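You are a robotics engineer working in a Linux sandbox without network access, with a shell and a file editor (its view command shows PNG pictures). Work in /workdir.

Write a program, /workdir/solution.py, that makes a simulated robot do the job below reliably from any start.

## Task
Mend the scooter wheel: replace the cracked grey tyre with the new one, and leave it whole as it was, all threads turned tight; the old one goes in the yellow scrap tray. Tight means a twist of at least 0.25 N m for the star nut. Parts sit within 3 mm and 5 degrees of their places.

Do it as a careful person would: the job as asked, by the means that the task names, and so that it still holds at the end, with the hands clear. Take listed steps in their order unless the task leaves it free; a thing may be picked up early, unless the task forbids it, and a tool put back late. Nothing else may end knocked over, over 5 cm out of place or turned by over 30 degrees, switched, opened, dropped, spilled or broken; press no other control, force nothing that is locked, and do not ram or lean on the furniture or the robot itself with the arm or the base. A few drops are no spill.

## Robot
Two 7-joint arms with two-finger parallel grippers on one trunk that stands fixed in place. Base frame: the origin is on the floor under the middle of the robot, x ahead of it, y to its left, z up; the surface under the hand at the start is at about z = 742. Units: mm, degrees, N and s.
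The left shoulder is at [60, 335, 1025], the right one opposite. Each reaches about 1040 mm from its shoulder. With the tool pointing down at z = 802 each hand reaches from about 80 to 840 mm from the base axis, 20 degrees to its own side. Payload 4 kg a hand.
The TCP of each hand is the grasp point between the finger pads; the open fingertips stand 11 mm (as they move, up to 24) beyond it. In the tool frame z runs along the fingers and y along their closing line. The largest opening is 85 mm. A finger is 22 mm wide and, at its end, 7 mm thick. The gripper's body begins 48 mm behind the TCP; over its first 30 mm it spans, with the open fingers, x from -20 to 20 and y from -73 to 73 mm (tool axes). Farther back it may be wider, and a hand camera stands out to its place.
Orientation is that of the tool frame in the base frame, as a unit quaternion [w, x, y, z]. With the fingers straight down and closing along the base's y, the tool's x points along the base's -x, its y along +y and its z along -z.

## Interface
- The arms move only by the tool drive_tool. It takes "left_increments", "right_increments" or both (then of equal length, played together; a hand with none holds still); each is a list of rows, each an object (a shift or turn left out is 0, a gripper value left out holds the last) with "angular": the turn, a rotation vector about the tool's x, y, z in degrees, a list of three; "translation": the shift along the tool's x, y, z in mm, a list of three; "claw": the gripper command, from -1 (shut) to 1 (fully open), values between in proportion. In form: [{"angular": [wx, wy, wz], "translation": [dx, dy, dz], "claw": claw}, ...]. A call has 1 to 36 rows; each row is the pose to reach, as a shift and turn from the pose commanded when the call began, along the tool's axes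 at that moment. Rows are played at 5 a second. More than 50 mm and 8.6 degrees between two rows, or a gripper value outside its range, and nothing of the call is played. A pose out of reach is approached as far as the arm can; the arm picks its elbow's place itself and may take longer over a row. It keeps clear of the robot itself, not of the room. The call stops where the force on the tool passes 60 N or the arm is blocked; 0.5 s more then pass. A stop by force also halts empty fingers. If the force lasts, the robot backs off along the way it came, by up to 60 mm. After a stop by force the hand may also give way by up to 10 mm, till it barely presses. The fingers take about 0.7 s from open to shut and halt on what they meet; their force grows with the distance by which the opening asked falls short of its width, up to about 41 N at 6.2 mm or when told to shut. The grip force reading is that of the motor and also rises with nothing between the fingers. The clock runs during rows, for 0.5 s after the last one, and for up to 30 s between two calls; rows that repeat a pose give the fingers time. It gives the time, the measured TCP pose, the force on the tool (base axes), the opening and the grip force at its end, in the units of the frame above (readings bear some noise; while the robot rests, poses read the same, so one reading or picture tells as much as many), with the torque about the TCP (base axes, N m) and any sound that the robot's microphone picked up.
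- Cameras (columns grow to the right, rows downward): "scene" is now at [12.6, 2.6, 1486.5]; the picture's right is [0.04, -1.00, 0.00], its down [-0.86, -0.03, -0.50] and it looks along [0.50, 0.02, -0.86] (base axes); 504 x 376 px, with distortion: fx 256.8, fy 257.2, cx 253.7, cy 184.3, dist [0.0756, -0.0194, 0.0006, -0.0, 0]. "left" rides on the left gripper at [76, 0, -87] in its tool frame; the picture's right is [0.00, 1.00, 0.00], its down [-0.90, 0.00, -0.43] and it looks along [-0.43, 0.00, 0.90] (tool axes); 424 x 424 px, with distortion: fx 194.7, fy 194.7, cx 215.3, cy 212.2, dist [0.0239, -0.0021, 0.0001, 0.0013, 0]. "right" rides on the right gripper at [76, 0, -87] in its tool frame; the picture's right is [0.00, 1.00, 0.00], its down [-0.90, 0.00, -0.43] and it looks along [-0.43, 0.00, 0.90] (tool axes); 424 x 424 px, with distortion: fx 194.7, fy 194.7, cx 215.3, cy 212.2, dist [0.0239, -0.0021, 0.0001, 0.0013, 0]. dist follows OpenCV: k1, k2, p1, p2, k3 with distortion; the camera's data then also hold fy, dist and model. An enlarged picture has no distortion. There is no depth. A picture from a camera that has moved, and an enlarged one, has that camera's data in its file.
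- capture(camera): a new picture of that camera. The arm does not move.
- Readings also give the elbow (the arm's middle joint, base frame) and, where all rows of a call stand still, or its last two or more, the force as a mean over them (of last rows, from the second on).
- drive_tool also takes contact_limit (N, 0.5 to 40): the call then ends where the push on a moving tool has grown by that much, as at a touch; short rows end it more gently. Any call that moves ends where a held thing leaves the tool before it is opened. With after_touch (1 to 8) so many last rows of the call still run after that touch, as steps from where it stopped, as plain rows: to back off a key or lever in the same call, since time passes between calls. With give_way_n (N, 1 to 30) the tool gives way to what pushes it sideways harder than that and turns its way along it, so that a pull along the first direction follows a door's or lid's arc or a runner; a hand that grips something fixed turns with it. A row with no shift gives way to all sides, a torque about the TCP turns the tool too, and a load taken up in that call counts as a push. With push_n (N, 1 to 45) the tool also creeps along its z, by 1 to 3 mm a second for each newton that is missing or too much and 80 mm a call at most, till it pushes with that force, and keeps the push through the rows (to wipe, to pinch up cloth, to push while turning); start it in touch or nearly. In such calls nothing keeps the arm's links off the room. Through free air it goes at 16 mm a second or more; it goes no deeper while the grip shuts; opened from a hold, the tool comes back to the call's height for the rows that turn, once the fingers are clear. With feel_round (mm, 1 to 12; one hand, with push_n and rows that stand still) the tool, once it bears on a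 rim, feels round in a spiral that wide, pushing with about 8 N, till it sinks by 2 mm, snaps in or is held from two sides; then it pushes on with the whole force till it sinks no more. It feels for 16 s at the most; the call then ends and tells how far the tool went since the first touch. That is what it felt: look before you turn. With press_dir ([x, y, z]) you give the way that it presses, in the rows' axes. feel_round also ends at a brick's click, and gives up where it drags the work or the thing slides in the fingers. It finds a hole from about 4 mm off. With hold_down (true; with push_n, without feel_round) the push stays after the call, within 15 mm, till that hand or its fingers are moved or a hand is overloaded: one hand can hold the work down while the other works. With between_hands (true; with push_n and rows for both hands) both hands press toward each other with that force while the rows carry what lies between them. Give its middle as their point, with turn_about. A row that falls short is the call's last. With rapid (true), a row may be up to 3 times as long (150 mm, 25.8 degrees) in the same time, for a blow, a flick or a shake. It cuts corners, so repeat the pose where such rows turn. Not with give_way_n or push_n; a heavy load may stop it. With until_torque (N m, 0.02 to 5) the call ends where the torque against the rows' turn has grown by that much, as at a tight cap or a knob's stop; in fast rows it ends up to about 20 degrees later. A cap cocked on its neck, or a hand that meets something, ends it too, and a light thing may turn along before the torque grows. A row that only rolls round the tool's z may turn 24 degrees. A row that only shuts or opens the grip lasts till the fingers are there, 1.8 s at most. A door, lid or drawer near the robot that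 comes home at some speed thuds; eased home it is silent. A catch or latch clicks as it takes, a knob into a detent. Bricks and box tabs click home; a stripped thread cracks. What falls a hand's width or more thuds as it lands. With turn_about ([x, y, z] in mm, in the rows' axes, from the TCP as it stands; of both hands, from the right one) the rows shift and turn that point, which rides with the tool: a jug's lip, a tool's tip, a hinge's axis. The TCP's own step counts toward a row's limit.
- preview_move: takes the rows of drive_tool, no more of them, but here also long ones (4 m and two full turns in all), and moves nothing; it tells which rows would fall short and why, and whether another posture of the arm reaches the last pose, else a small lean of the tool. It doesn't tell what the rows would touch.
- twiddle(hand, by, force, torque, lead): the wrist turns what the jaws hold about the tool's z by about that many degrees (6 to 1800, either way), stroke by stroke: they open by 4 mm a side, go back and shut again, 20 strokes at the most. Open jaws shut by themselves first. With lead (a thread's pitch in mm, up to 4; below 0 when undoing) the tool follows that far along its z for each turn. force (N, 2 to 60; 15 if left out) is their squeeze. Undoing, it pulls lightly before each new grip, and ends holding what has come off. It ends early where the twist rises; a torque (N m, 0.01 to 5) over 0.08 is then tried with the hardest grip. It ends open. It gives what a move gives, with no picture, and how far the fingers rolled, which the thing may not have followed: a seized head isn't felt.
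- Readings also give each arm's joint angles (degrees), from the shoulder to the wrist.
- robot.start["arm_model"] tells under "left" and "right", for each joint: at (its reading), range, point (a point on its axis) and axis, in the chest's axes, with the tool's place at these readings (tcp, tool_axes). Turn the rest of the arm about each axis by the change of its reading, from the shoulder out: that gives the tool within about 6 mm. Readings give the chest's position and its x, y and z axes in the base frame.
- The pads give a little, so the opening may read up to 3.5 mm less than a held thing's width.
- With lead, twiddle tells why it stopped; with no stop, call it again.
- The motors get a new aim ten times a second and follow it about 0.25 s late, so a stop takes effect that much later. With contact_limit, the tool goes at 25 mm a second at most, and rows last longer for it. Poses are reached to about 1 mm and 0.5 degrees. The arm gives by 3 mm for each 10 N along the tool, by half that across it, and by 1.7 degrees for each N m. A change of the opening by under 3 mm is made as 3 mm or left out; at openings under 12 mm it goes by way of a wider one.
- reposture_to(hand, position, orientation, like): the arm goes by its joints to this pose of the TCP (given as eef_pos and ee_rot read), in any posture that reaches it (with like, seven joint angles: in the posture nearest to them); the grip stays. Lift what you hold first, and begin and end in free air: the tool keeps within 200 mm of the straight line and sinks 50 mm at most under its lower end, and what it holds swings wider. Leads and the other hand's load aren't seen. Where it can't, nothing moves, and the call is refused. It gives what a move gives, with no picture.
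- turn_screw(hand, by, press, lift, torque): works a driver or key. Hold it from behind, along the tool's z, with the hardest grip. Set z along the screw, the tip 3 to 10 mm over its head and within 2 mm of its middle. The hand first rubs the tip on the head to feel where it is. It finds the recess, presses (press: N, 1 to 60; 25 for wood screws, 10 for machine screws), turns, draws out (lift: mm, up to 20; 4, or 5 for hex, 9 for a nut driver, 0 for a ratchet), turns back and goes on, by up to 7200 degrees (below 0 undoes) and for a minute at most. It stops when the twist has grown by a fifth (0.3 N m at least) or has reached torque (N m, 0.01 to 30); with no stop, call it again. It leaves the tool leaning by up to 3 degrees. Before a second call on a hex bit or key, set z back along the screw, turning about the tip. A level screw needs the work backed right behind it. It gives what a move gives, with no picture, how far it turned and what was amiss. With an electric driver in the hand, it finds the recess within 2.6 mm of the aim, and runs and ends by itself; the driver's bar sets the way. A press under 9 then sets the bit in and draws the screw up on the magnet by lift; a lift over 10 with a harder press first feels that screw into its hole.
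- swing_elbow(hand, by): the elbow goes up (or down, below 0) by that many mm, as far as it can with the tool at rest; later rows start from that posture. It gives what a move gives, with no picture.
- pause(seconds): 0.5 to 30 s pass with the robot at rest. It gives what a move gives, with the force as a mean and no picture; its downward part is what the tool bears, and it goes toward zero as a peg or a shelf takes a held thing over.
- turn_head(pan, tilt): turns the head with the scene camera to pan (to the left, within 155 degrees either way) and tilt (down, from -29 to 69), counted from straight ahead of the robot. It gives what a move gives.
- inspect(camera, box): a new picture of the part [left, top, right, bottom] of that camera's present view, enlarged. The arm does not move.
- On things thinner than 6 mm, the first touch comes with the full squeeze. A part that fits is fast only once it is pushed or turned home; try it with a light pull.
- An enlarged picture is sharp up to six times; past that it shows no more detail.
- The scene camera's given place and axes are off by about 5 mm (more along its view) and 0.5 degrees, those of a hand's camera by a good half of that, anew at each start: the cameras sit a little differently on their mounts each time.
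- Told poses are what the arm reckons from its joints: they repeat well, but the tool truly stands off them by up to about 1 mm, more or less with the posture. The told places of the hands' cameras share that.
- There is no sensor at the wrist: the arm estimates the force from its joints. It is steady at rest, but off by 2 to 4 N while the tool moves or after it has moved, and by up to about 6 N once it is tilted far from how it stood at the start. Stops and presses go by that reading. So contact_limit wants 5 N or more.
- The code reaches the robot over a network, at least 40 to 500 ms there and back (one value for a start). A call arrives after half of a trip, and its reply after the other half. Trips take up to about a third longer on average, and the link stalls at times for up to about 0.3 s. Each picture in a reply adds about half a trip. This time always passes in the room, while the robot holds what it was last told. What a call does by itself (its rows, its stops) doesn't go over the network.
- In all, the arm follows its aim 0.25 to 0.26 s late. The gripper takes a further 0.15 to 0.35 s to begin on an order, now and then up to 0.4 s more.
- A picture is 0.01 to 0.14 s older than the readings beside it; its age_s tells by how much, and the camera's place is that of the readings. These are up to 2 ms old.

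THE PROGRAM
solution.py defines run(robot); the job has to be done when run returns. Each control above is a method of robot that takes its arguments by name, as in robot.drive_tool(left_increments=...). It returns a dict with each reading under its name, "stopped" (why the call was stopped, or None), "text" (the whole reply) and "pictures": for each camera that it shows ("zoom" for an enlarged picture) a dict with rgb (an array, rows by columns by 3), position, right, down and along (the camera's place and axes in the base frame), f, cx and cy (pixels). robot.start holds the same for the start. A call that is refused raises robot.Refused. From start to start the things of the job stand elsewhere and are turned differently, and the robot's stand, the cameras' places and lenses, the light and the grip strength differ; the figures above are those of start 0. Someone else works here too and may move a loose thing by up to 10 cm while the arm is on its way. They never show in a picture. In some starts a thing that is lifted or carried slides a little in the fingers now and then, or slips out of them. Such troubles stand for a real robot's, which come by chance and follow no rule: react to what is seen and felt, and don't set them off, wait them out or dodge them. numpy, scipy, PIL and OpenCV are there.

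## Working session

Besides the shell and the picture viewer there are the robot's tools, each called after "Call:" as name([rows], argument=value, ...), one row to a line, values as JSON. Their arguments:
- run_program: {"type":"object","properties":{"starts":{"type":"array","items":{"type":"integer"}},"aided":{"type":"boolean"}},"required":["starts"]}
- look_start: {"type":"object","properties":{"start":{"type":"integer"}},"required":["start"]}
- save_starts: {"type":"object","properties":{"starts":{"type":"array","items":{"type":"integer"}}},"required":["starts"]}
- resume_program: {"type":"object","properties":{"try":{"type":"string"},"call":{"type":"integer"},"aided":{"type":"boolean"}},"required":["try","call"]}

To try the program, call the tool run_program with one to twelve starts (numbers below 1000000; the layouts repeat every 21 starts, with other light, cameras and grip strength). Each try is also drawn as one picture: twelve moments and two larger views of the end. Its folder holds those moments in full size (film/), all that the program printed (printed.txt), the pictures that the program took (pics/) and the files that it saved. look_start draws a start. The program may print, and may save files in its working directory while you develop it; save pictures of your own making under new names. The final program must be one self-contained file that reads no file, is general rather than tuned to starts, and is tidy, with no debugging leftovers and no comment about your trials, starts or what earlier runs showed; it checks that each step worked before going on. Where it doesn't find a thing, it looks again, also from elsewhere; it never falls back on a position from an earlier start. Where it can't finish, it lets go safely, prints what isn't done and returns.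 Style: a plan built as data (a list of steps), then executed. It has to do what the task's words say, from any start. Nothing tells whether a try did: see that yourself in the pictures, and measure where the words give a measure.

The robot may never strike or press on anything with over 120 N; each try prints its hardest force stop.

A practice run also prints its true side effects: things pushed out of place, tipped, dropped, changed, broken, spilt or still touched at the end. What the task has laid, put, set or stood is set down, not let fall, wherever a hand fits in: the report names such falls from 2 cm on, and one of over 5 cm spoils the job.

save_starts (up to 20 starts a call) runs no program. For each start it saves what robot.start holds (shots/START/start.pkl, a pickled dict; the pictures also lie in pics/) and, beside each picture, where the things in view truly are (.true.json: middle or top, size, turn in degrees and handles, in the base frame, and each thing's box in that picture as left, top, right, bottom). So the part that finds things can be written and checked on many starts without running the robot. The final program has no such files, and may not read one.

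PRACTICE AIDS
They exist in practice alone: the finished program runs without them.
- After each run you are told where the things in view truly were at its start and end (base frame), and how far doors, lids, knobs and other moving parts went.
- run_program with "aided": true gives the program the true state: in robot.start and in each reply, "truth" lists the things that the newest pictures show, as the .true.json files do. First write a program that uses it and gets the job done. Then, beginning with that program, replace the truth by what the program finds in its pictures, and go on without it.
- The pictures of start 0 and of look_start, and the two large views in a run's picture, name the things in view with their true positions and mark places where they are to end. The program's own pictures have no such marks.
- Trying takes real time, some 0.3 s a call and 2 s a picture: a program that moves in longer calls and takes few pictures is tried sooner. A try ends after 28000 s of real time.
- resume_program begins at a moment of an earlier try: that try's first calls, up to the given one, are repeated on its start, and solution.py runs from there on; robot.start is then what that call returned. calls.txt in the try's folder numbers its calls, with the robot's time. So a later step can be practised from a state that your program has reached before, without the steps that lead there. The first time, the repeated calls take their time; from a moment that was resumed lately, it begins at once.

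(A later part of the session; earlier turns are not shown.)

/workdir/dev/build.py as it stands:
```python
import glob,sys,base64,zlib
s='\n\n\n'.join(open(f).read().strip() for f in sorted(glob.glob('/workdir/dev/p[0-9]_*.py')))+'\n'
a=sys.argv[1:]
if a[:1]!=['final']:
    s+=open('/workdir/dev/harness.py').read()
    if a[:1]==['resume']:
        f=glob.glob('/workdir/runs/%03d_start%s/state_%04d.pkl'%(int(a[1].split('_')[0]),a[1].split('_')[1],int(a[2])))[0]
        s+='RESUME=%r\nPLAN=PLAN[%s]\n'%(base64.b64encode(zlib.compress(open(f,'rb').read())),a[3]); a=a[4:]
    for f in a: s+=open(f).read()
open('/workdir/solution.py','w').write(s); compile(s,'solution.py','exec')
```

```bash
sed -n 1330,1690p /workdir/solution.py
```

```text
        self.calibrate(arm, DISC, views, places, arm.pose.p[2] - reach)
        self.poses[STAND] = level(self.poses[DISC].p - DISC.seat * UP)
        self.table, self.first_yaw[DISC] = self.axle[2], self.poses[DISC].yaw
        for part in (NUT, RIM, OLD_TYRE, INNER_RIM):
            self.poses[part] = self.seat(part)
        self.head.mount = np.r_[(self.axle - self.head_saw) @ self.head.frame.told.R, 0, 0, 0]

    def survey(self):
        for part in (TRAY, NEW_TYRE):
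            self.scan_from_head(part)
        self.chart(self.head.frame)
        for part in (RIM, DISC):
            next(self.free_spots(part, [self.fitter]))

    # ---- taking

    def choose_grip(self, arm, part, wrist):
        """The plainest grip on the part, as it lies, for which the hand has room and reach."""
        pose = self.settled(part)
        slants = [0] if part.grip_radius else [0, 12, 25, STEEPEST]
        if part is NUT:  # it may lie on its side or upside down
            slants += [90, 90 + STEEPEST, 180]

        def cost(yaw, slant):
            tool = pose @ grip_on(arm, part, yaw, slant)
            failures = sum(np.allclose(tool.R, other.R, atol=0.3) and apart(tool.p, other.p) < 15
                           for other in self.failed_grips)
            return (2 * abs(slant) - tool.tilt - 60 * tool.R[2, 0] + 0.3 * abs(arm.wrist(tool) - wrist)
                    + 0.7 * abs(wrap(yaw - part.grip_turns[0], part.grip_turns[1])) + 40 * failures)

        options = product(range(0, 360, 15), {*slants, *(-slant for slant in slants)})
        for spare, option in product((9, 0), sorted(options, key=lambda option: cost(*option))):
            grip = grip_on(arm, part, *option)
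            tool = pose @ grip
            before, aside = backed_off(tool), spare * at_height(tool.R[:, 1], 0)
            stages = [tool.shifted(aside), tool.shifted(-aside), before, before.shifted(35 * UP)]
            if (self.hand_fits(tool, part, part.grip_width)
                    and all(self.hand_fits(stage, part, part.grip_width + PLAY) for stage in stages)
                    and arm.at_ease(tool) and arm.at_ease(before)):
                return grip
        raise Trouble(f"the {arm.side} hand cannot get at the {part.name}")

    def straddle(self, arm, part, wrist):
        """Put the open fingers around the part, looking again at every stage of the way."""
        grip = self.choose_grip(arm, part, wrist)
        self.failed_grips.append(self.poses[part] @ grip)
        arm.fingers(part.grip_width + PLAY)
        self.travel(arm, backed_off(self.settled(part) @ grip))
        for sure in (0.55, 0.35):
            before = self.poses[part] @ grip
            seen = self.glance(self.eye[arm], part, sure=sure)
            if not seen or norm(before.p - (self.poses[part] @ grip).p) > 7:
                raise Trouble(f"the {part.name} has moved")
            tool = self.settled(part) @ grip
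            if arm.sink(tool, step=4, force=10) and norm(arm.pose.p - tool.p) > 2.5:
                raise Trouble(f"the fingers met something beside the {part.name}")
        self.failed_grips.pop()

    def take(self, arm, part, wrist):
        """Grip the part and raise it until it hangs free."""
        self.straddle(arm, part, wrist)
        threaded = self.on_axle(part)
        if threaded and part is RIM:
            self.first_yaw.setdefault(RIM, self.poses[RIM].yaw)
        hold = arm.pose.inverse() @ self.settled(part)
        if threaded and part is NUT:
            hold = unscrew(arm)
        else:
            arm.fingers(0)
        if not arm.holds(part):
            raise Trouble(f"the fingers did not close on the {part.name}")
        arm.part, arm.hold = part, hold
        if threaded and part.grip_radius:
            self.ease_off(arm)
        rise = self.table + STAND.height + 8 - (arm.pose @ hold).p[2] if threaded else self.draw_out(arm)
        self.lift(arm, rise)
        self.check_hold(arm)

    def ease_off(self, arm):
        """Raise a held tyre off the rim in stages, its far side first: that binds if it lags."""
        inward = heading(bearing(self.axle - arm.pose.p))
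        R = turn(2.5 * np.cross(inward, UP)) @ arm.pose.R
        for shift in (1, 1, 2, 2):
            arm.sink(Pose(arm.pose.p + 10 * UP + shift * inward, R), step=4, force=20)

    def lift(self, arm, rise):
        """Raise the held part; if it jams, set it back and let go of it."""
        start = arm.pose
        way = [start.shifted(height * UP) for height in np.arange(5, max(rise, 1) + 5, 5)]
        way = [arm.leaned(pose, pose(arm.hold.p)) for pose in way]
        stopped = arm.follow(way + way[-1:], contact_limit=30)
        if stopped:
            if arm.holds(arm.part):
                arm.sink(start, step=4, force=15)
                self.let_go(arm)
            raise Trouble(stopped)

    def draw_out(self, arm):
        """Draw the held part aside from under whatever is over it; tell how far to raise it then."""
        outline = (arm.pose @ arm.hold)(arm.part.outline()) + 4 * UP

        def hindrance(shift):
            way = np.vstack([np.linspace(0, shift, 6), np.linspace(shift, shift + 100 * UP, 20)])
            return norm(shift) - 20 * min(self.clearance(outline + way[:, None], arm.part).min(), -1)

        shifts = [far * heading(angle) for far in range(0, 100, 20) for angle in range(0, 360, 30)]
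        shift = min(shifts, key=hindrance)
        if norm(shift) > 0:
            for leg in (4 * UP, shift):
                arm.move(arm.pose.shifted(leg), step=5, contact_limit=25)
        return CLEARANCE

    def check_hold(self, arm):
        """Make sure that the part is still in the fingers, and see how it sits there."""
        part = arm.part
        self.poses[part] = arm.pose @ arm.hold
        if not arm.holds(part):
            raise Trouble(f"the {part.name} is no longer held")
        view = self.glance(self.eye[arm], part, 10)
        if view is None:
            raise Trouble(f"the {part.name} sits askew in the fingers")
        arm.hold = view.tool.inverse() @ self.poses[part]

    # ---- putting

    def let_go(self, arm):
        if arm.part:
            self.poses[arm.part] = arm.pose @ arm.hold
            self.booked.pop(arm.part, None)
        arm.part = arm.hold = None
        arm.fingers(min(max(arm.width, 30) + 13, 85))
        back = arm.pose @ Pose(-30 * UP)
        arm.move(arm.leaned(back, back.p), step=15)

    def set_down(self, arm, place, wrist):
        part = arm.part
        above = at_height(place, self.skyline(place, part.radius - 5, part) + CLEARANCE)
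        self.travel(arm, carrying(arm, above, wrist))
        self.check_hold(arm)
        if lower(arm, place + 5 * UP, wrist, 4) > 9 or lower(arm, place - 6 * UP, wrist) > 16:
            raise Trouble(f"something is in the way of the {part.name}")
        self.let_go(arm)

    def put_aside(self, arm, arms):
        """Set the held part on the table, upright or else on its side with room to right it."""
        part, slant = arm.part, slant_of(arm.hold)
        if abs(slant) < 20:
            wrist = usual_wrist(arm, part) or np.clip(arm.wrist(arm.pose), -120, 120)
            return self.set_down(arm, next(self.free_spots(part, arms)), wrist)
        for place in self.free_spots(part, arms, size=100):
            for wrist in (90, -90, 105, -105, 60, -60, 125, -125, 0):
                tool = carrying(arm, place + 2 * UP, wrist)
                regrip = tool @ tipped(90 * round(slant / 90) - np.sign(slant) * (90 - STEEPEST) - slant)
                camera_up = level(np.zeros(3), 180 * (regrip.R[2, 0] < 0))
                poses = [tool] if abs(slant) < 45 else [tool, regrip @ camera_up]
                if all(self.hand_fits(pose, part, 70) and arm.at_ease(pose)
                       and arm.at_ease(backed_off(pose)) for pose in poses):
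                    return self.set_down(arm, place, wrist)

    def line_up(self, arm, place, wrist):
        """Hold the part level at that place over the axle, checked by the camera."""
        if apart((arm.pose @ arm.hold).p, place) > 10:
            self.travel(arm, carrying(arm, place, wrist))
        else:
            steer(arm, place, wrist)
        for _ in range(4):
            self.check_hold(arm)
            if apart(self.poses[arm.part].p, place) < 0.7 and self.poses[arm.part].tilt < 1.5:
                break
            steer(arm, place, wrist)

    def slide_on(self, arm):
        """Thread the held part on the axle and down to its seat, turned as it had been."""
        part, seat = arm.part, self.seat(arm.part)

        def wrist():
            angle = usual_wrist(arm, part) or arm.wrist(seat @ arm.hold.inverse())
            return angle if abs(angle) < 130 else wrap(angle, part.symmetry)

        height = INNER_RIM.seat + INNER_RIM.height if part.grip_radius else STAND.height
        for entry in self.axle + height * UP + FEELERS:
            self.line_up(arm, entry + 7 * UP, wrist())
            if lower(arm, entry - 8 * UP, wrist(), force=10) < 4:
                break
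        else:
            raise Trouble(f"the {part.name} did not go on")
        for tries, aim in enumerate(seat.p + FEELERS[1:]):
            if tries:
                lower(arm, at_height(aim, (arm.pose @ arm.hold).p[2] + 5), wrist(), force=20)
            if lower(arm, aim + 4 * UP, wrist(), 3, 15) < 6:
                break
        else:
            raise Trouble(f"the {part.name} stuck on its way down")
        lower(arm, seat.p - 5 * UP, wrist())
        self.let_go(arm)

    def start_nut(self, arm):
        """Set the held nut on the axle's end and turn it until its thread withstands a pull."""
        for entry in self.axle + STAND.height * UP + FEELERS / 2:
            self.line_up(arm, entry + 6 * UP, WOUND_BACK)
            lower(arm, entry - 5 * UP, WOUND_BACK, 1)
            for _ in range(2):
                arm.play([{"angular": [0, 0, 8.0 * k]} for k in range(1, 18)], push_n=7,
                         turn_about=arm.hold.p.tolist())
            pressed = arm.pose.p[2]
            arm.play([{"translation": [0, 0, -2.0 * k]} for k in range(1, 7)])
            if arm.pose.p[2] < pressed + 2 and arm.holds(NUT):
                arm.play([{"translation": [0, 0, 7]}])
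                self.nut_started = True
                return self.let_go(arm)
        raise Trouble("the nut's thread did not catch")

    # ---- whole steps

    def hands_for(self, part, goal):
        """The arm that is to take the part, and the one that can bring it to the goal."""
        def aloft(place):
            return at_height(place, self.skyline(place, part.radius) + CLEARANCE)

        here, there = aloft(self.poses[part].p), aloft(self.poses[TRAY if goal == "tray" else STAND].p)
        able = [self.fitter]
        if part.grip_radius:
            able = [arm for arm in self.arms if serves(arm, part, there)] or [self.nearest_arm(there)]
            able.sort(key=lambda arm: arm is not self.fitter)
        for arm in able:
            if serves(arm, part, here):
                return arm, arm
        return self.nearest_arm(here), able[0]

    def arrived(self, part, goal):
        place = self.poses[part].p
        if goal == "table":
            return (self.rests(part, 0) and self.look_up(self.margin, place) > 80
                    and apart(place, self.axle) > STAND.radius + part.radius + 5)
        if goal == "tray":
            return self.rests(part, TRAY_FLOOR) and apart(place, self.poses[TRAY].p) < 60
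        if part is NUT:
            return self.on_axle(NUT) and (self.nut_started or place[2] < self.table + STAND.height - 3)
        twist = wrap(self.poses[part].yaw - self.seat(part).yaw, part.symmetry or 1)
        return self.seated(part) and abs(twist) < 4

    def shift(self, part, goal):
        """Bring the part from wherever it is to the table, the tray or the wheel, and see it there."""
        for _ in range(7):
            arm = self.ready(self.hands_for(part, goal)[0])
            wrist = WOUND_BACK if part is NUT and goal == "wheel" else usual_wrist(arm, part)
            at_hand = apart(arm.pose.p, self.poses[part].p) < 30
            self.locate(arm, part, np.clip(arm.wrist(arm.pose) if at_hand else wrist, -120, 120))
            if self.arrived(part, goal):
                self.booked.pop(part, None)
                return
            taker, bringer = self.hands_for(part, goal)
            if taker is not arm:
                continue
            self.take(arm, part, wrist)
            if goal == "table" or bringer is not arm or arm.hold.tilt < (176 if part is NUT else 172):
                self.put_aside(arm, [arm, bringer])
            elif goal == "tray":
                self.set_down(arm, at_height(self.poses[TRAY].p, self.table + TRAY_FLOOR), wrist)
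            elif part is NUT:
                self.start_nut(arm)
            else:
                self.slide_on(arm)
        raise Trouble(f"the {part.name} did not get to the {goal}")

    def scrap(self):
        self.scan_from_head(TRAY)
        self.shift(OLD_TYRE, "tray")

    def tighten(self):
        """Run the nut down and twist it tight; then see that it sits on the brake disc."""
        arm, why = self.fitter, None
        self.shift(NUT, "wheel")
        self.straddle(arm, NUT, 0)
        self.nut_started = False
        for _ in range(5):
            why = why or arm.twiddle(1080, torque=TIGHT)
        self.let_go(arm)
        self.poses[NUT] = self.seat(NUT)
        self.locate(arm, NUT, np.clip(arm.wrist(arm.pose), -120, 120))
        if not (why and "rose to the torque" in why and self.seated(NUT)):
            raise Trouble(f"the star nut is not tight ({why})")

    def finish(self):
        """With the hands clear, see that the cracked tyre still lies in the tray."""
        self.scan_from_head(TRAY)
        floor = at_height(self.poses[TRAY].p, self.table + TRAY_FLOOR)
        if not (self.scan(self.head, OLD_TYRE, floor, 60) and self.arrived(OLD_TYRE, "tray")):
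            self.shift(OLD_TYRE, "tray")
            self.withdraw()

    def recover(self):
        """After a trouble: put down what is still held, and free the fingers."""
        arm = self.busy
        if arm is None:
            return
        part = arm.part
        if part and arm.holds(part):
            hold = arm.hold
            arm.hold = hold.shifted(0.7 * part.radius * UP)  # carried higher, as it may hang askew
            with suppress(Trouble):
                place = next(self.free_spots(part, [arm]))
                self.travel(arm, carrying(arm, place, usual_wrist(arm, part)))
            arm.hold = hold
            arm.sink(arm.pose.shifted((self.table - arm.pose.p[2]) * UP), step=3)
        elif part:
            arm.part, lost = None, arm.pose @ arm.hold
            self.poses[part] = level(at_height(lost.p, self.table + 110), lost.yaw)
        self.let_go(arm)


Step = namedtuple("Step", "aim action arguments")

PLAN = [
    Step("find the wheel", Job.find_wheel, ()),
    Step("measure the wheel", Job.measure_wheel, ()),
    Step("survey the table", Job.survey, ()),
    Step("take off the star nut", Job.shift, (NUT, "table")),
    Step("take off the brake disc", Job.shift, (DISC, "table")),
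    Step("take off the outer rim half", Job.shift, (RIM, "table")),
    Step("put the cracked tyre in the scrap tray", Job.scrap, ()),
    Step("fit the new tyre", Job.shift, (NEW_TYRE, "wheel")),
    Step("refit the outer rim half", Job.shift, (RIM, "wheel")),
    Step("refit the brake disc", Job.shift, (DISC, "wheel")),
    Step("refit the star nut and turn it tight", Job.tighten, ()),
    Step("clear the hands and look the work over", Job.finish, ()),
]
ATTEMPTS = 6
MISHAPS = (Trouble, ValueError, cv2.error)  # a poor picture can make a fit break down


def carry_out(job, step):
    for _ in range(ATTEMPTS):
        try:
            step.action(job, *step.arguments)
            return True
        except MISHAPS as trouble:
            print(f"trouble ({step.aim}): {trouble}")
        for _ in range(2):
            with suppress(*MISHAPS):
                job.recover()
                break
    return False


def run(robot):
    job = Job(robot)
    for index, step in enumerate(PLAN):
        if not carry_out(job, step):
            with suppress(*MISHAPS):
                job.withdraw()
            print("not done:", "; ".join(step.aim for step in PLAN[index:]))
            return
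        print("done:", step.aim)
```

Call:
run_program(starts=[400,401,402,403,404,405,406,407,408,409,410,411])

```text
start 400: the program ran to its end; ended at 817 s after 234 calls; force stops 0; side effects: none; picture: runs/040_start400/film.png
truly, at the start (base frame, mm): new tyre middle [727.0, 113.0, 768.0], turned -109.0 degrees; outer rim half middle [710.0, -143.0, 823.0], turned -96.0 degrees; brake disc middle [710.0, -143.0, 854.0], turned -96.0 degrees; star nut middle [710.0, -143.0, 874.0], turned -96.0 degrees; cracked grey tyre middle [710.0, -143.0, 801.0], turned -96.0 degrees; yellow scrap tray top [662.0, -490.0, 750.0], turned 84.0 degrees; yellow scrap tray middle [662.0, -490.0, 761.0], turned -96.0 degrees
truly, at the end (base frame, mm): new tyre middle [710.0, -144.0, 801.0], turned -122.0 degrees; outer rim half middle [710.0, -143.0, 823.0], turned -96.0 degrees; brake disc middle [710.0, -143.0, 854.0], turned -96.0 degrees; star nut middle [710.0, -143.0, 874.0], turned 8.0 degrees; cracked grey tyre middle [665.0, -490.0, 772.0], turned -126.0 degrees; yellow scrap tray top [662.0, -490.0, 750.0], turned 84.0 degrees
done: find the wheel
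done: measure the wheel
done: survey the table
done: take off the star nut
done: take off the brake disc
done: take off the outer rim half
done: put the cracked tyre in the scrap tray
done: fit the new tyre
done: refit the outer rim half
done: refit the brake disc
done: refit the star nut and turn it tight
done: clear the hands and look the work over

start 401: the program ran to its end; ended at 752 s after 234 calls; force stops 0; side effects: none; picture: runs/040_start401/film.png
truly, at the start (base frame, mm): new tyre middle [509.0, 434.0, 766.0], turned 106.0 degrees; outer rim half middle [665.0, 174.0, 822.0], turned -85.0 degrees; brake disc middle [665.0, 174.0, 852.0], turned -85.0 degrees; star nut middle [665.0, 174.0, 872.0], turned -85.0 degrees; cracked grey tyre middle [665.0, 174.0, 799.0], turned -85.0 degrees; yellow scrap tray top [685.0, -175.0, 748.0], turned 95.0 degrees
truly, at the end (base frame, mm): new tyre middle [664.0, 175.0, 799.0], turned 75.0 degrees; outer rim half middle [664.0, 175.0, 822.0], turned -85.0 degrees; brake disc middle [665.0, 174.0, 852.0], turned -85.0 degrees; star nut middle [665.0, 174.0, 872.0], turned 43.0 degrees; cracked grey tyre middle [688.0, -173.0, 770.0], turned -108.0 degrees; yellow scrap tray top [684.0, -175.0, 748.0], turned 95.0 degrees
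done: find the wheel
done: measure the wheel
done: survey the table
done: take off the star nut
done: take off the brake disc
done: take off the outer rim half
done: put the cracked tyre in the scrap tray
done: fit the new tyre
done: refit the outer rim half
done: refit the brake disc
done: refit the star nut and turn it tight
done: clear the hands and look the work over

start 402: the program ran to its end; ended at 853 s after 268 calls; force stops 0; side effects: none; picture: runs/040_start402/film.png
truly, at the start (base frame, mm): new tyre middle [552.0, 428.0, 762.0], turned -150.0 degrees; outer rim half middle [717.0, 186.0, 818.0], turned -81.0 degrees; brake disc middle [717.0, 186.0, 849.0], turned -81.0 degrees; star nut middle [717.0, 186.0, 869.0], turned -81.0 degrees; cracked grey tyre middle [717.0, 186.0, 795.0], turned -81.0 degrees; yellow scrap tray top [761.0, -162.0, 745.0], turned 99.0 degrees
truly, at the end (base frame, mm): new tyre middle [717.0, 187.0, 795.0], turned -178.0 degrees; outer rim half middle [717.0, 186.0, 818.0], turned -80.0 degrees; brake disc middle [718.0, 186.0, 849.0], turned -81.0 degrees; star nut middle [717.0, 186.0, 869.0], turned 43.0 degrees; cracked grey tyre middle [764.0, -161.0, 766.0], turned -111.0 degrees; yellow scrap tray top [761.0, -161.0, 745.0], turned 99.0 degrees
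done: find the wheel
done: measure the wheel
done: survey the table
done: take off the star nut
done: take off the brake disc
done: take off the outer rim half
done: put the cracked tyre in the scrap tray
done: fit the new tyre
done: refit the outer rim half
done: refit the brake disc
done: refit the star nut and turn it tight
done: clear the hands and look the work over

start 403: the program ran to its end; ended at 815 s after 270 calls; force stops 0; side effects: none; picture: runs/040_start403/film.png
truly, at the start (base frame, mm): new tyre middle [635.0, 404.0, 771.0], turned -33.0 degrees; outer rim half middle [664.0, 27.0, 826.0], turned -88.0 degrees; brake disc middle [664.0, 27.0, 857.0], turned -88.0 degrees; star nut middle [664.0, 27.0, 877.0], turned -88.0 degrees; cracked grey tyre middle [664.0, 27.0, 804.0], turned -88.0 degrees; yellow scrap tray top [663.0, -324.0, 753.0], turned 92.0 degrees
truly, at the end (base frame, mm): new tyre middle [664.0, 27.0, 804.0], turned -58.0 degrees; outer rim half middle [663.0, 26.0, 826.0], turned -89.0 degrees; brake disc middle [664.0, 26.0, 857.0], turned -88.0 degrees; star nut middle [664.0, 27.0, 877.0], turned 29.0 degrees; cracked grey tyre middle [664.0, -322.0, 775.0], turned -117.0 degrees; yellow scrap tray top [663.0, -323.0, 753.0], turned 92.0 degrees
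done: find the wheel
done: measure the wheel
done: survey the table
done: take off the star nut
done: take off the brake disc
trouble (take off the outer rim half): stopped in row 7 (left hand): the held thing left the tool; the commanded pose is now the measured one
done: take off the outer rim half
done: put the cracked tyre in the scrap tray
done: fit the new tyre
done: refit the outer rim half
done: refit the brake disc
done: refit the star nut and turn it tight
done: clear the hands and look the work over

start 404: the program ran to its end; ended at 860 s after 231 calls; force stops 0; side effects: none; picture: runs/040_start404/film.png
truly, at the start (base frame, mm): new tyre middle [612.0, 166.0, 758.0], turned 45.0 degrees; outer rim half middle [687.0, -123.0, 814.0], turned -100.0 degrees; brake disc middle [687.0, -123.0, 844.0], turned -100.0 degrees; star nut middle [687.0, -123.0, 864.0], turned -100.0 degrees; cracked grey tyre middle [687.0, -123.0, 791.0], turned -100.0 degrees; yellow scrap tray top [615.0, -465.0, 740.0], turned 80.0 degrees; yellow scrap tray middle [615.0, -465.0, 751.0], turned -100.0 degrees
truly, at the end (base frame, mm): new tyre middle [687.0, -122.0, 791.0], turned 18.0 degrees; outer rim half middle [687.0, -123.0, 814.0], turned -100.0 degrees; brake disc middle [686.0, -122.0, 844.0], turned -100.0 degrees; star nut middle [687.0, -123.0, 864.0], turned 13.0 degrees; cracked grey tyre middle [616.0, -464.0, 762.0], turned -131.0 degrees; yellow scrap tray top [615.0, -465.0, 740.0], turned 80.0 degrees
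done: find the wheel
done: measure the wheel
done: survey the table
done: take off the star nut
done: take off the brake disc
done: take off the outer rim half
done: put the cracked tyre in the scrap tray
done: fit the new tyre
done: refit the outer rim half
done: refit the brake disc
done: refit the star nut and turn it tight
done: clear the hands and look the work over

start 405: the program ran to its end; ended at 840 s after 242 calls; force stops 0; side effects: none; picture: runs/040_start405/film.png
truly, at the start (base frame, mm): new tyre middle [540.0, 264.0, 760.0], turned 13.0 degrees; outer rim half middle [642.0, -6.0, 816.0], turned -88.0 degrees; brake disc middle [642.0, -6.0, 846.0], turned -88.0 degrees; star nut middle [642.0, -6.0, 866.0], turned -88.0 degrees; cracked grey tyre middle [642.0, -6.0, 793.0], turned -88.0 degrees; yellow scrap tray top [646.0, -356.0, 742.0], turned 92.0 degrees; yellow scrap tray middle [646.0, -356.0, 753.0], turned -88.0 degrees
truly, at the end (base frame, mm): new tyre middle [642.0, -6.0, 793.0], turned -3.0 degrees; outer rim half middle [642.0, -6.0, 816.0], turned -88.0 degrees; brake disc middle [642.0, -6.0, 846.0], turned -88.0 degrees; star nut middle [642.0, -6.0, 866.0], turned 25.0 degrees; cracked grey tyre middle [650.0, -356.0, 764.0], turned -120.0 degrees; yellow scrap tray top [646.0, -356.0, 742.0], turned 92.0 degrees
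done: find the wheel
done: measure the wheel
done: survey the table
done: take off the star nut
done: take off the brake disc
done: take off the outer rim half
done: put the cracked tyre in the scrap tray
done: fit the new tyre
done: refit the outer rim half
done: refit the brake disc
done: refit the star nut and turn it tight
done: clear the hands and look the work over

start 406: the program ran to its end; ended at 806 s after 247 calls; force stops 0; side effects: none; picture: runs/040_start406/film.png
truly, at the start (base frame, mm): new tyre middle [565.0, 404.0, 757.0], turned 127.0 degrees; outer rim half middle [688.0, 41.0, 813.0], turned -91.0 degrees; brake disc middle [688.0, 41.0, 843.0], turned -91.0 degrees; star nut middle [688.0, 41.0, 863.0], turned -91.0 degrees; cracked grey tyre middle [688.0, 41.0, 790.0], turned -91.0 degrees; yellow scrap tray top [671.0, -309.0, 739.0], turned 89.0 degrees; yellow scrap tray middle [671.0, -309.0, 750.0], turned -91.0 degrees
truly, at the end (base frame, mm): new tyre middle [689.0, 41.0, 790.0], turned 89.0 degrees; outer rim half middle [688.0, 41.0, 813.0], turned -91.0 degrees; brake disc middle [688.0, 41.0, 843.0], turned -91.0 degrees; star nut middle [688.0, 41.0, 863.0], turned 25.0 degrees; cracked grey tyre middle [669.0, -305.0, 761.0], turned -116.0 degrees; yellow scrap tray top [671.0, -309.0, 739.0], turned 89.0 degrees
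done: find the wheel
done: measure the wheel
done: survey the table
done: take off the star nut
done: take off the brake disc
done: take off the outer rim half
done: put the cracked tyre in the scrap tray
done: fit the new tyre
done: refit the outer rim half
done: refit the brake disc
done: refit the star nut and turn it tight
done: clear the hands and look the work over

start 407: the program ran to its end; ended at 811 s after 248 calls; force stops 0; side effects: none; picture: runs/040_start407/film.png
truly, at the start (base frame, mm): new tyre middle [623.0, 297.0, 763.0], turned 167.0 degrees; outer rim half middle [639.0, -8.0, 818.0], turned -88.0 degrees; brake disc middle [639.0, -8.0, 849.0], turned -88.0 degrees; star nut middle [639.0, -8.0, 869.0], turned -88.0 degrees; cracked grey tyre middle [639.0, -8.0, 796.0], turned -88.0 degrees; yellow scrap tray top [642.0, -358.0, 745.0], turned 92.0 degrees; yellow scrap tray middle [642.0, -358.0, 756.0], turned -88.0 degrees
truly, at the end (base frame, mm): new tyre middle [639.0, -8.0, 796.0], turned 137.0 degrees; outer rim half middle [639.0, -8.0, 818.0], turned -88.0 degrees; brake disc middle [640.0, -9.0, 849.0], turned -88.0 degrees; star nut middle [639.0, -8.0, 869.0], turned 23.0 degrees; cracked grey tyre middle [643.0, -355.0, 767.0], turned -120.0 degrees; yellow scrap tray top [642.0, -358.0, 745.0], turned 92.0 degrees
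done: find the wheel
done: measure the wheel
done: survey the table
done: take off the star nut
done: take off the brake disc
done: take off the outer rim half
done: put the cracked tyre in the scrap tray
done: fit the new tyre
done: refit the outer rim half
done: refit the brake disc
done: refit the star nut and turn it tight
done: clear the hands and look the work over

start 408: the program ran to its end; ended at 764 s after 243 calls; force stops 0; side effects: none; picture: runs/040_start408/film.png
truly, at the start (base frame, mm): new tyre middle [444.0, 264.0, 770.0], turned -66.0 degrees; outer rim half middle [643.0, -9.0, 825.0], turned -87.0 degrees; brake disc middle [643.0, -9.0, 856.0], turned -87.0 degrees; star nut middle [643.0, -9.0, 876.0], turned -87.0 degrees; cracked grey tyre middle [643.0, -9.0, 803.0], turned -87.0 degrees; yellow scrap tray top [650.0, -359.0, 752.0], turned 93.0 degrees
truly, at the end (base frame, mm): new tyre middle [643.0, -9.0, 803.0], turned -98.0 degrees; outer rim half middle [642.0, -9.0, 825.0], turned -87.0 degrees; brake disc middle [643.0, -9.0, 856.0], turned -87.0 degrees; star nut middle [643.0, -9.0, 876.0], turned 28.0 degrees; cracked grey tyre middle [649.0, -360.0, 774.0], turned -120.0 degrees; yellow scrap tray top [649.0, -359.0, 752.0], turned 93.0 degrees
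done: find the wheel
done: measure the wheel
done: survey the table
done: take off the star nut
done: take off the brake disc
done: take off the outer rim half
done: put the cracked tyre in the scrap tray
done: fit the new tyre
done: refit the outer rim half
done: refit the brake disc
done: refit the star nut and turn it tight
done: clear the hands and look the work over

start 409: the program ran to its end; ended at 792 s after 255 calls; force stops 0; side effects: none; picture: runs/040_start409/film.png
truly, at the start (base frame, mm): new tyre middle [601.0, 293.0, 758.0], turned -25.0 degrees; outer rim half middle [651.0, 26.0, 814.0], turned -92.0 degrees; brake disc middle [651.0, 26.0, 844.0], turned -92.0 degrees; star nut middle [651.0, 26.0, 864.0], turned -92.0 degrees; cracked grey tyre middle [651.0, 26.0, 791.0], turned -92.0 degrees; yellow scrap tray top [627.0, -323.0, 740.0], turned 88.0 degrees
truly, at the end (base frame, mm): new tyre middle [651.0, 26.0, 791.0], turned -52.0 degrees; outer rim half middle [651.0, 27.0, 814.0], turned -92.0 degrees; brake disc middle [651.0, 27.0, 844.0], turned -92.0 degrees; star nut middle [651.0, 26.0, 864.0], turned 26.0 degrees; cracked grey tyre middle [632.0, -322.0, 762.0], turned -120.0 degrees; yellow scrap tray top [627.0, -323.0, 740.0], turned 88.0 degrees
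done: find the wheel
done: measure the wheel
done: survey the table
done: take off the star nut
done: take off the brake disc
done: take off the outer rim half
done: put the cracked tyre in the scrap tray
done: fit the new tyre
done: refit the outer rim half
done: refit the brake disc
done: refit the star nut and turn it tight
done: clear the hands and look the work over

start 410: the program ran to its end; ended at 768 s after 234 calls; force stops 0; side effects: none; picture: runs/040_start410/film.png
truly, at the start (base frame, mm): new tyre middle [624.0, 635.0, 759.0], turned -101.0 degrees; outer rim half middle [689.0, 290.0, 815.0], turned -79.0 degrees; brake disc middle [689.0, 290.0, 846.0], turned -79.0 degrees; star nut middle [689.0, 290.0, 866.0], turned -79.0 degrees; cracked grey tyre middle [689.0, 290.0, 792.0], turned -79.0 degrees; yellow scrap tray top [744.0, -56.0, 742.0], turned 101.0 degrees
truly, at the end (base frame, mm): new tyre middle [690.0, 290.0, 792.0], turned -136.0 degrees; outer rim half middle [690.0, 290.0, 815.0], turned -80.0 degrees; brake disc middle [690.0, 290.0, 846.0], turned -79.0 degrees; star nut middle [689.0, 290.0, 866.0], turned 54.0 degrees; cracked grey tyre middle [746.0, -57.0, 763.0], turned -110.0 degrees; yellow scrap tray top [744.0, -56.0, 742.0], turned 101.0 degrees
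done: find the wheel
done: measure the wheel
done: survey the table
done: take off the star nut
done: take off the brake disc
done: take off the outer rim half
done: put the cracked tyre in the scrap tray
done: fit the new tyre
done: refit the outer rim half
done: refit the brake disc
done: refit the star nut and turn it tight
done: clear the hands and look the work over

start 411: the program ran to its end; ended at 800 s after 246 calls; force stops 0; side effects: none; picture: runs/040_start411/film.png
truly, at the start (base frame, mm): new tyre middle [680.0, 234.0, 769.0], turned 75.0 degrees; outer rim half middle [689.0, -99.0, 825.0], turned -93.0 degrees; brake disc middle [689.0, -99.0, 855.0], turned -93.0 degrees; star nut middle [689.0, -99.0, 875.0], turned -93.0 degrees; cracked grey tyre middle [689.0, -99.0, 802.0], turned -93.0 degrees; yellow scrap tray top [661.0, -448.0, 751.0], turned 87.0 degrees; yellow scrap tray middle [661.0, -448.0, 762.0], turned -93.0 degrees
truly, at the end (base frame, mm): inner rim half middle [689.0, -99.0, 790.0], turned -93.0 degrees; new tyre middle [690.0, -99.0, 802.0], turned 56.0 degrees; outer rim half middle [690.0, -99.0, 825.0], turned -93.0 degrees; brake disc middle [689.0, -99.0, 855.0], turned -93.0 degrees; star nut middle [689.0, -99.0, 875.0], turned 14.0 degrees; cracked grey tyre middle [662.0, -447.0, 773.0], turned -119.0 degrees; yellow scrap tray top [661.0, -448.0, 751.0], turned 87.0 degrees
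done: find the wheel
done: measure the wheel
done: survey the table
done: take off the star nut
done: take off the brake disc
done: take off the outer rim half
done: put the cracked tyre in the scrap tray
done: fit the new tyre
done: refit the outer rim half
done: refit the brake disc
done: refit the star nut and turn it tight
done: clear the hands and look the work over
```

```bash
cd /workdir && wc solution.py && cp solution.py /tmp/ran.py && (cd dev && python build.py final) && cmp solution.py /tmp/ran.py && echo same; grep -nE "open\(|pickle|truth|RESUME|log\.txt" solution.py; ls runs/040_start403 runs/040_start403/film; cat runs/040_start403/printed.txt; grep -n twiddle runs/040_start403/calls.txt | cut -c1-260
```

```text
 1683  9426 78048 solution.py
same
runs/040_start403:
calls.txt
film
film.png
pics
printed.txt
solution.py

runs/040_start403/film:
00_0s.png
01_18s.png
02_43s.png
03_65s.png
04_80s.png
05_288s.png
06_365s.png
07_407s.png
08_505s.png
09_590s.png
10_801s.png
11_815s.png
done: find the wheel
done: measure the wheel
done: survey the table
done: take off the star nut
done: take off the brake disc
trouble (take off the outer rim half): stopped in row 7 (left hand): the held thing left the tool; the commanded pose is now the measured one
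done: take off the outer rim half
done: put the cracked tyre in the scrap tray
done: fit the new tyre
done: refit the outer rim half
done: refit the brake disc
done: refit the star nut and turn it tight
done: clear the hands and look the work over
38:38 143.6 s twiddle
39:39 215.8 s twiddle
40:40 287.9 s twiddle
41:41 307.9 s twiddle
257:257 697.2 s twiddle
258:258 758.5 s twiddle
259:259 800.5 s twiddle
```

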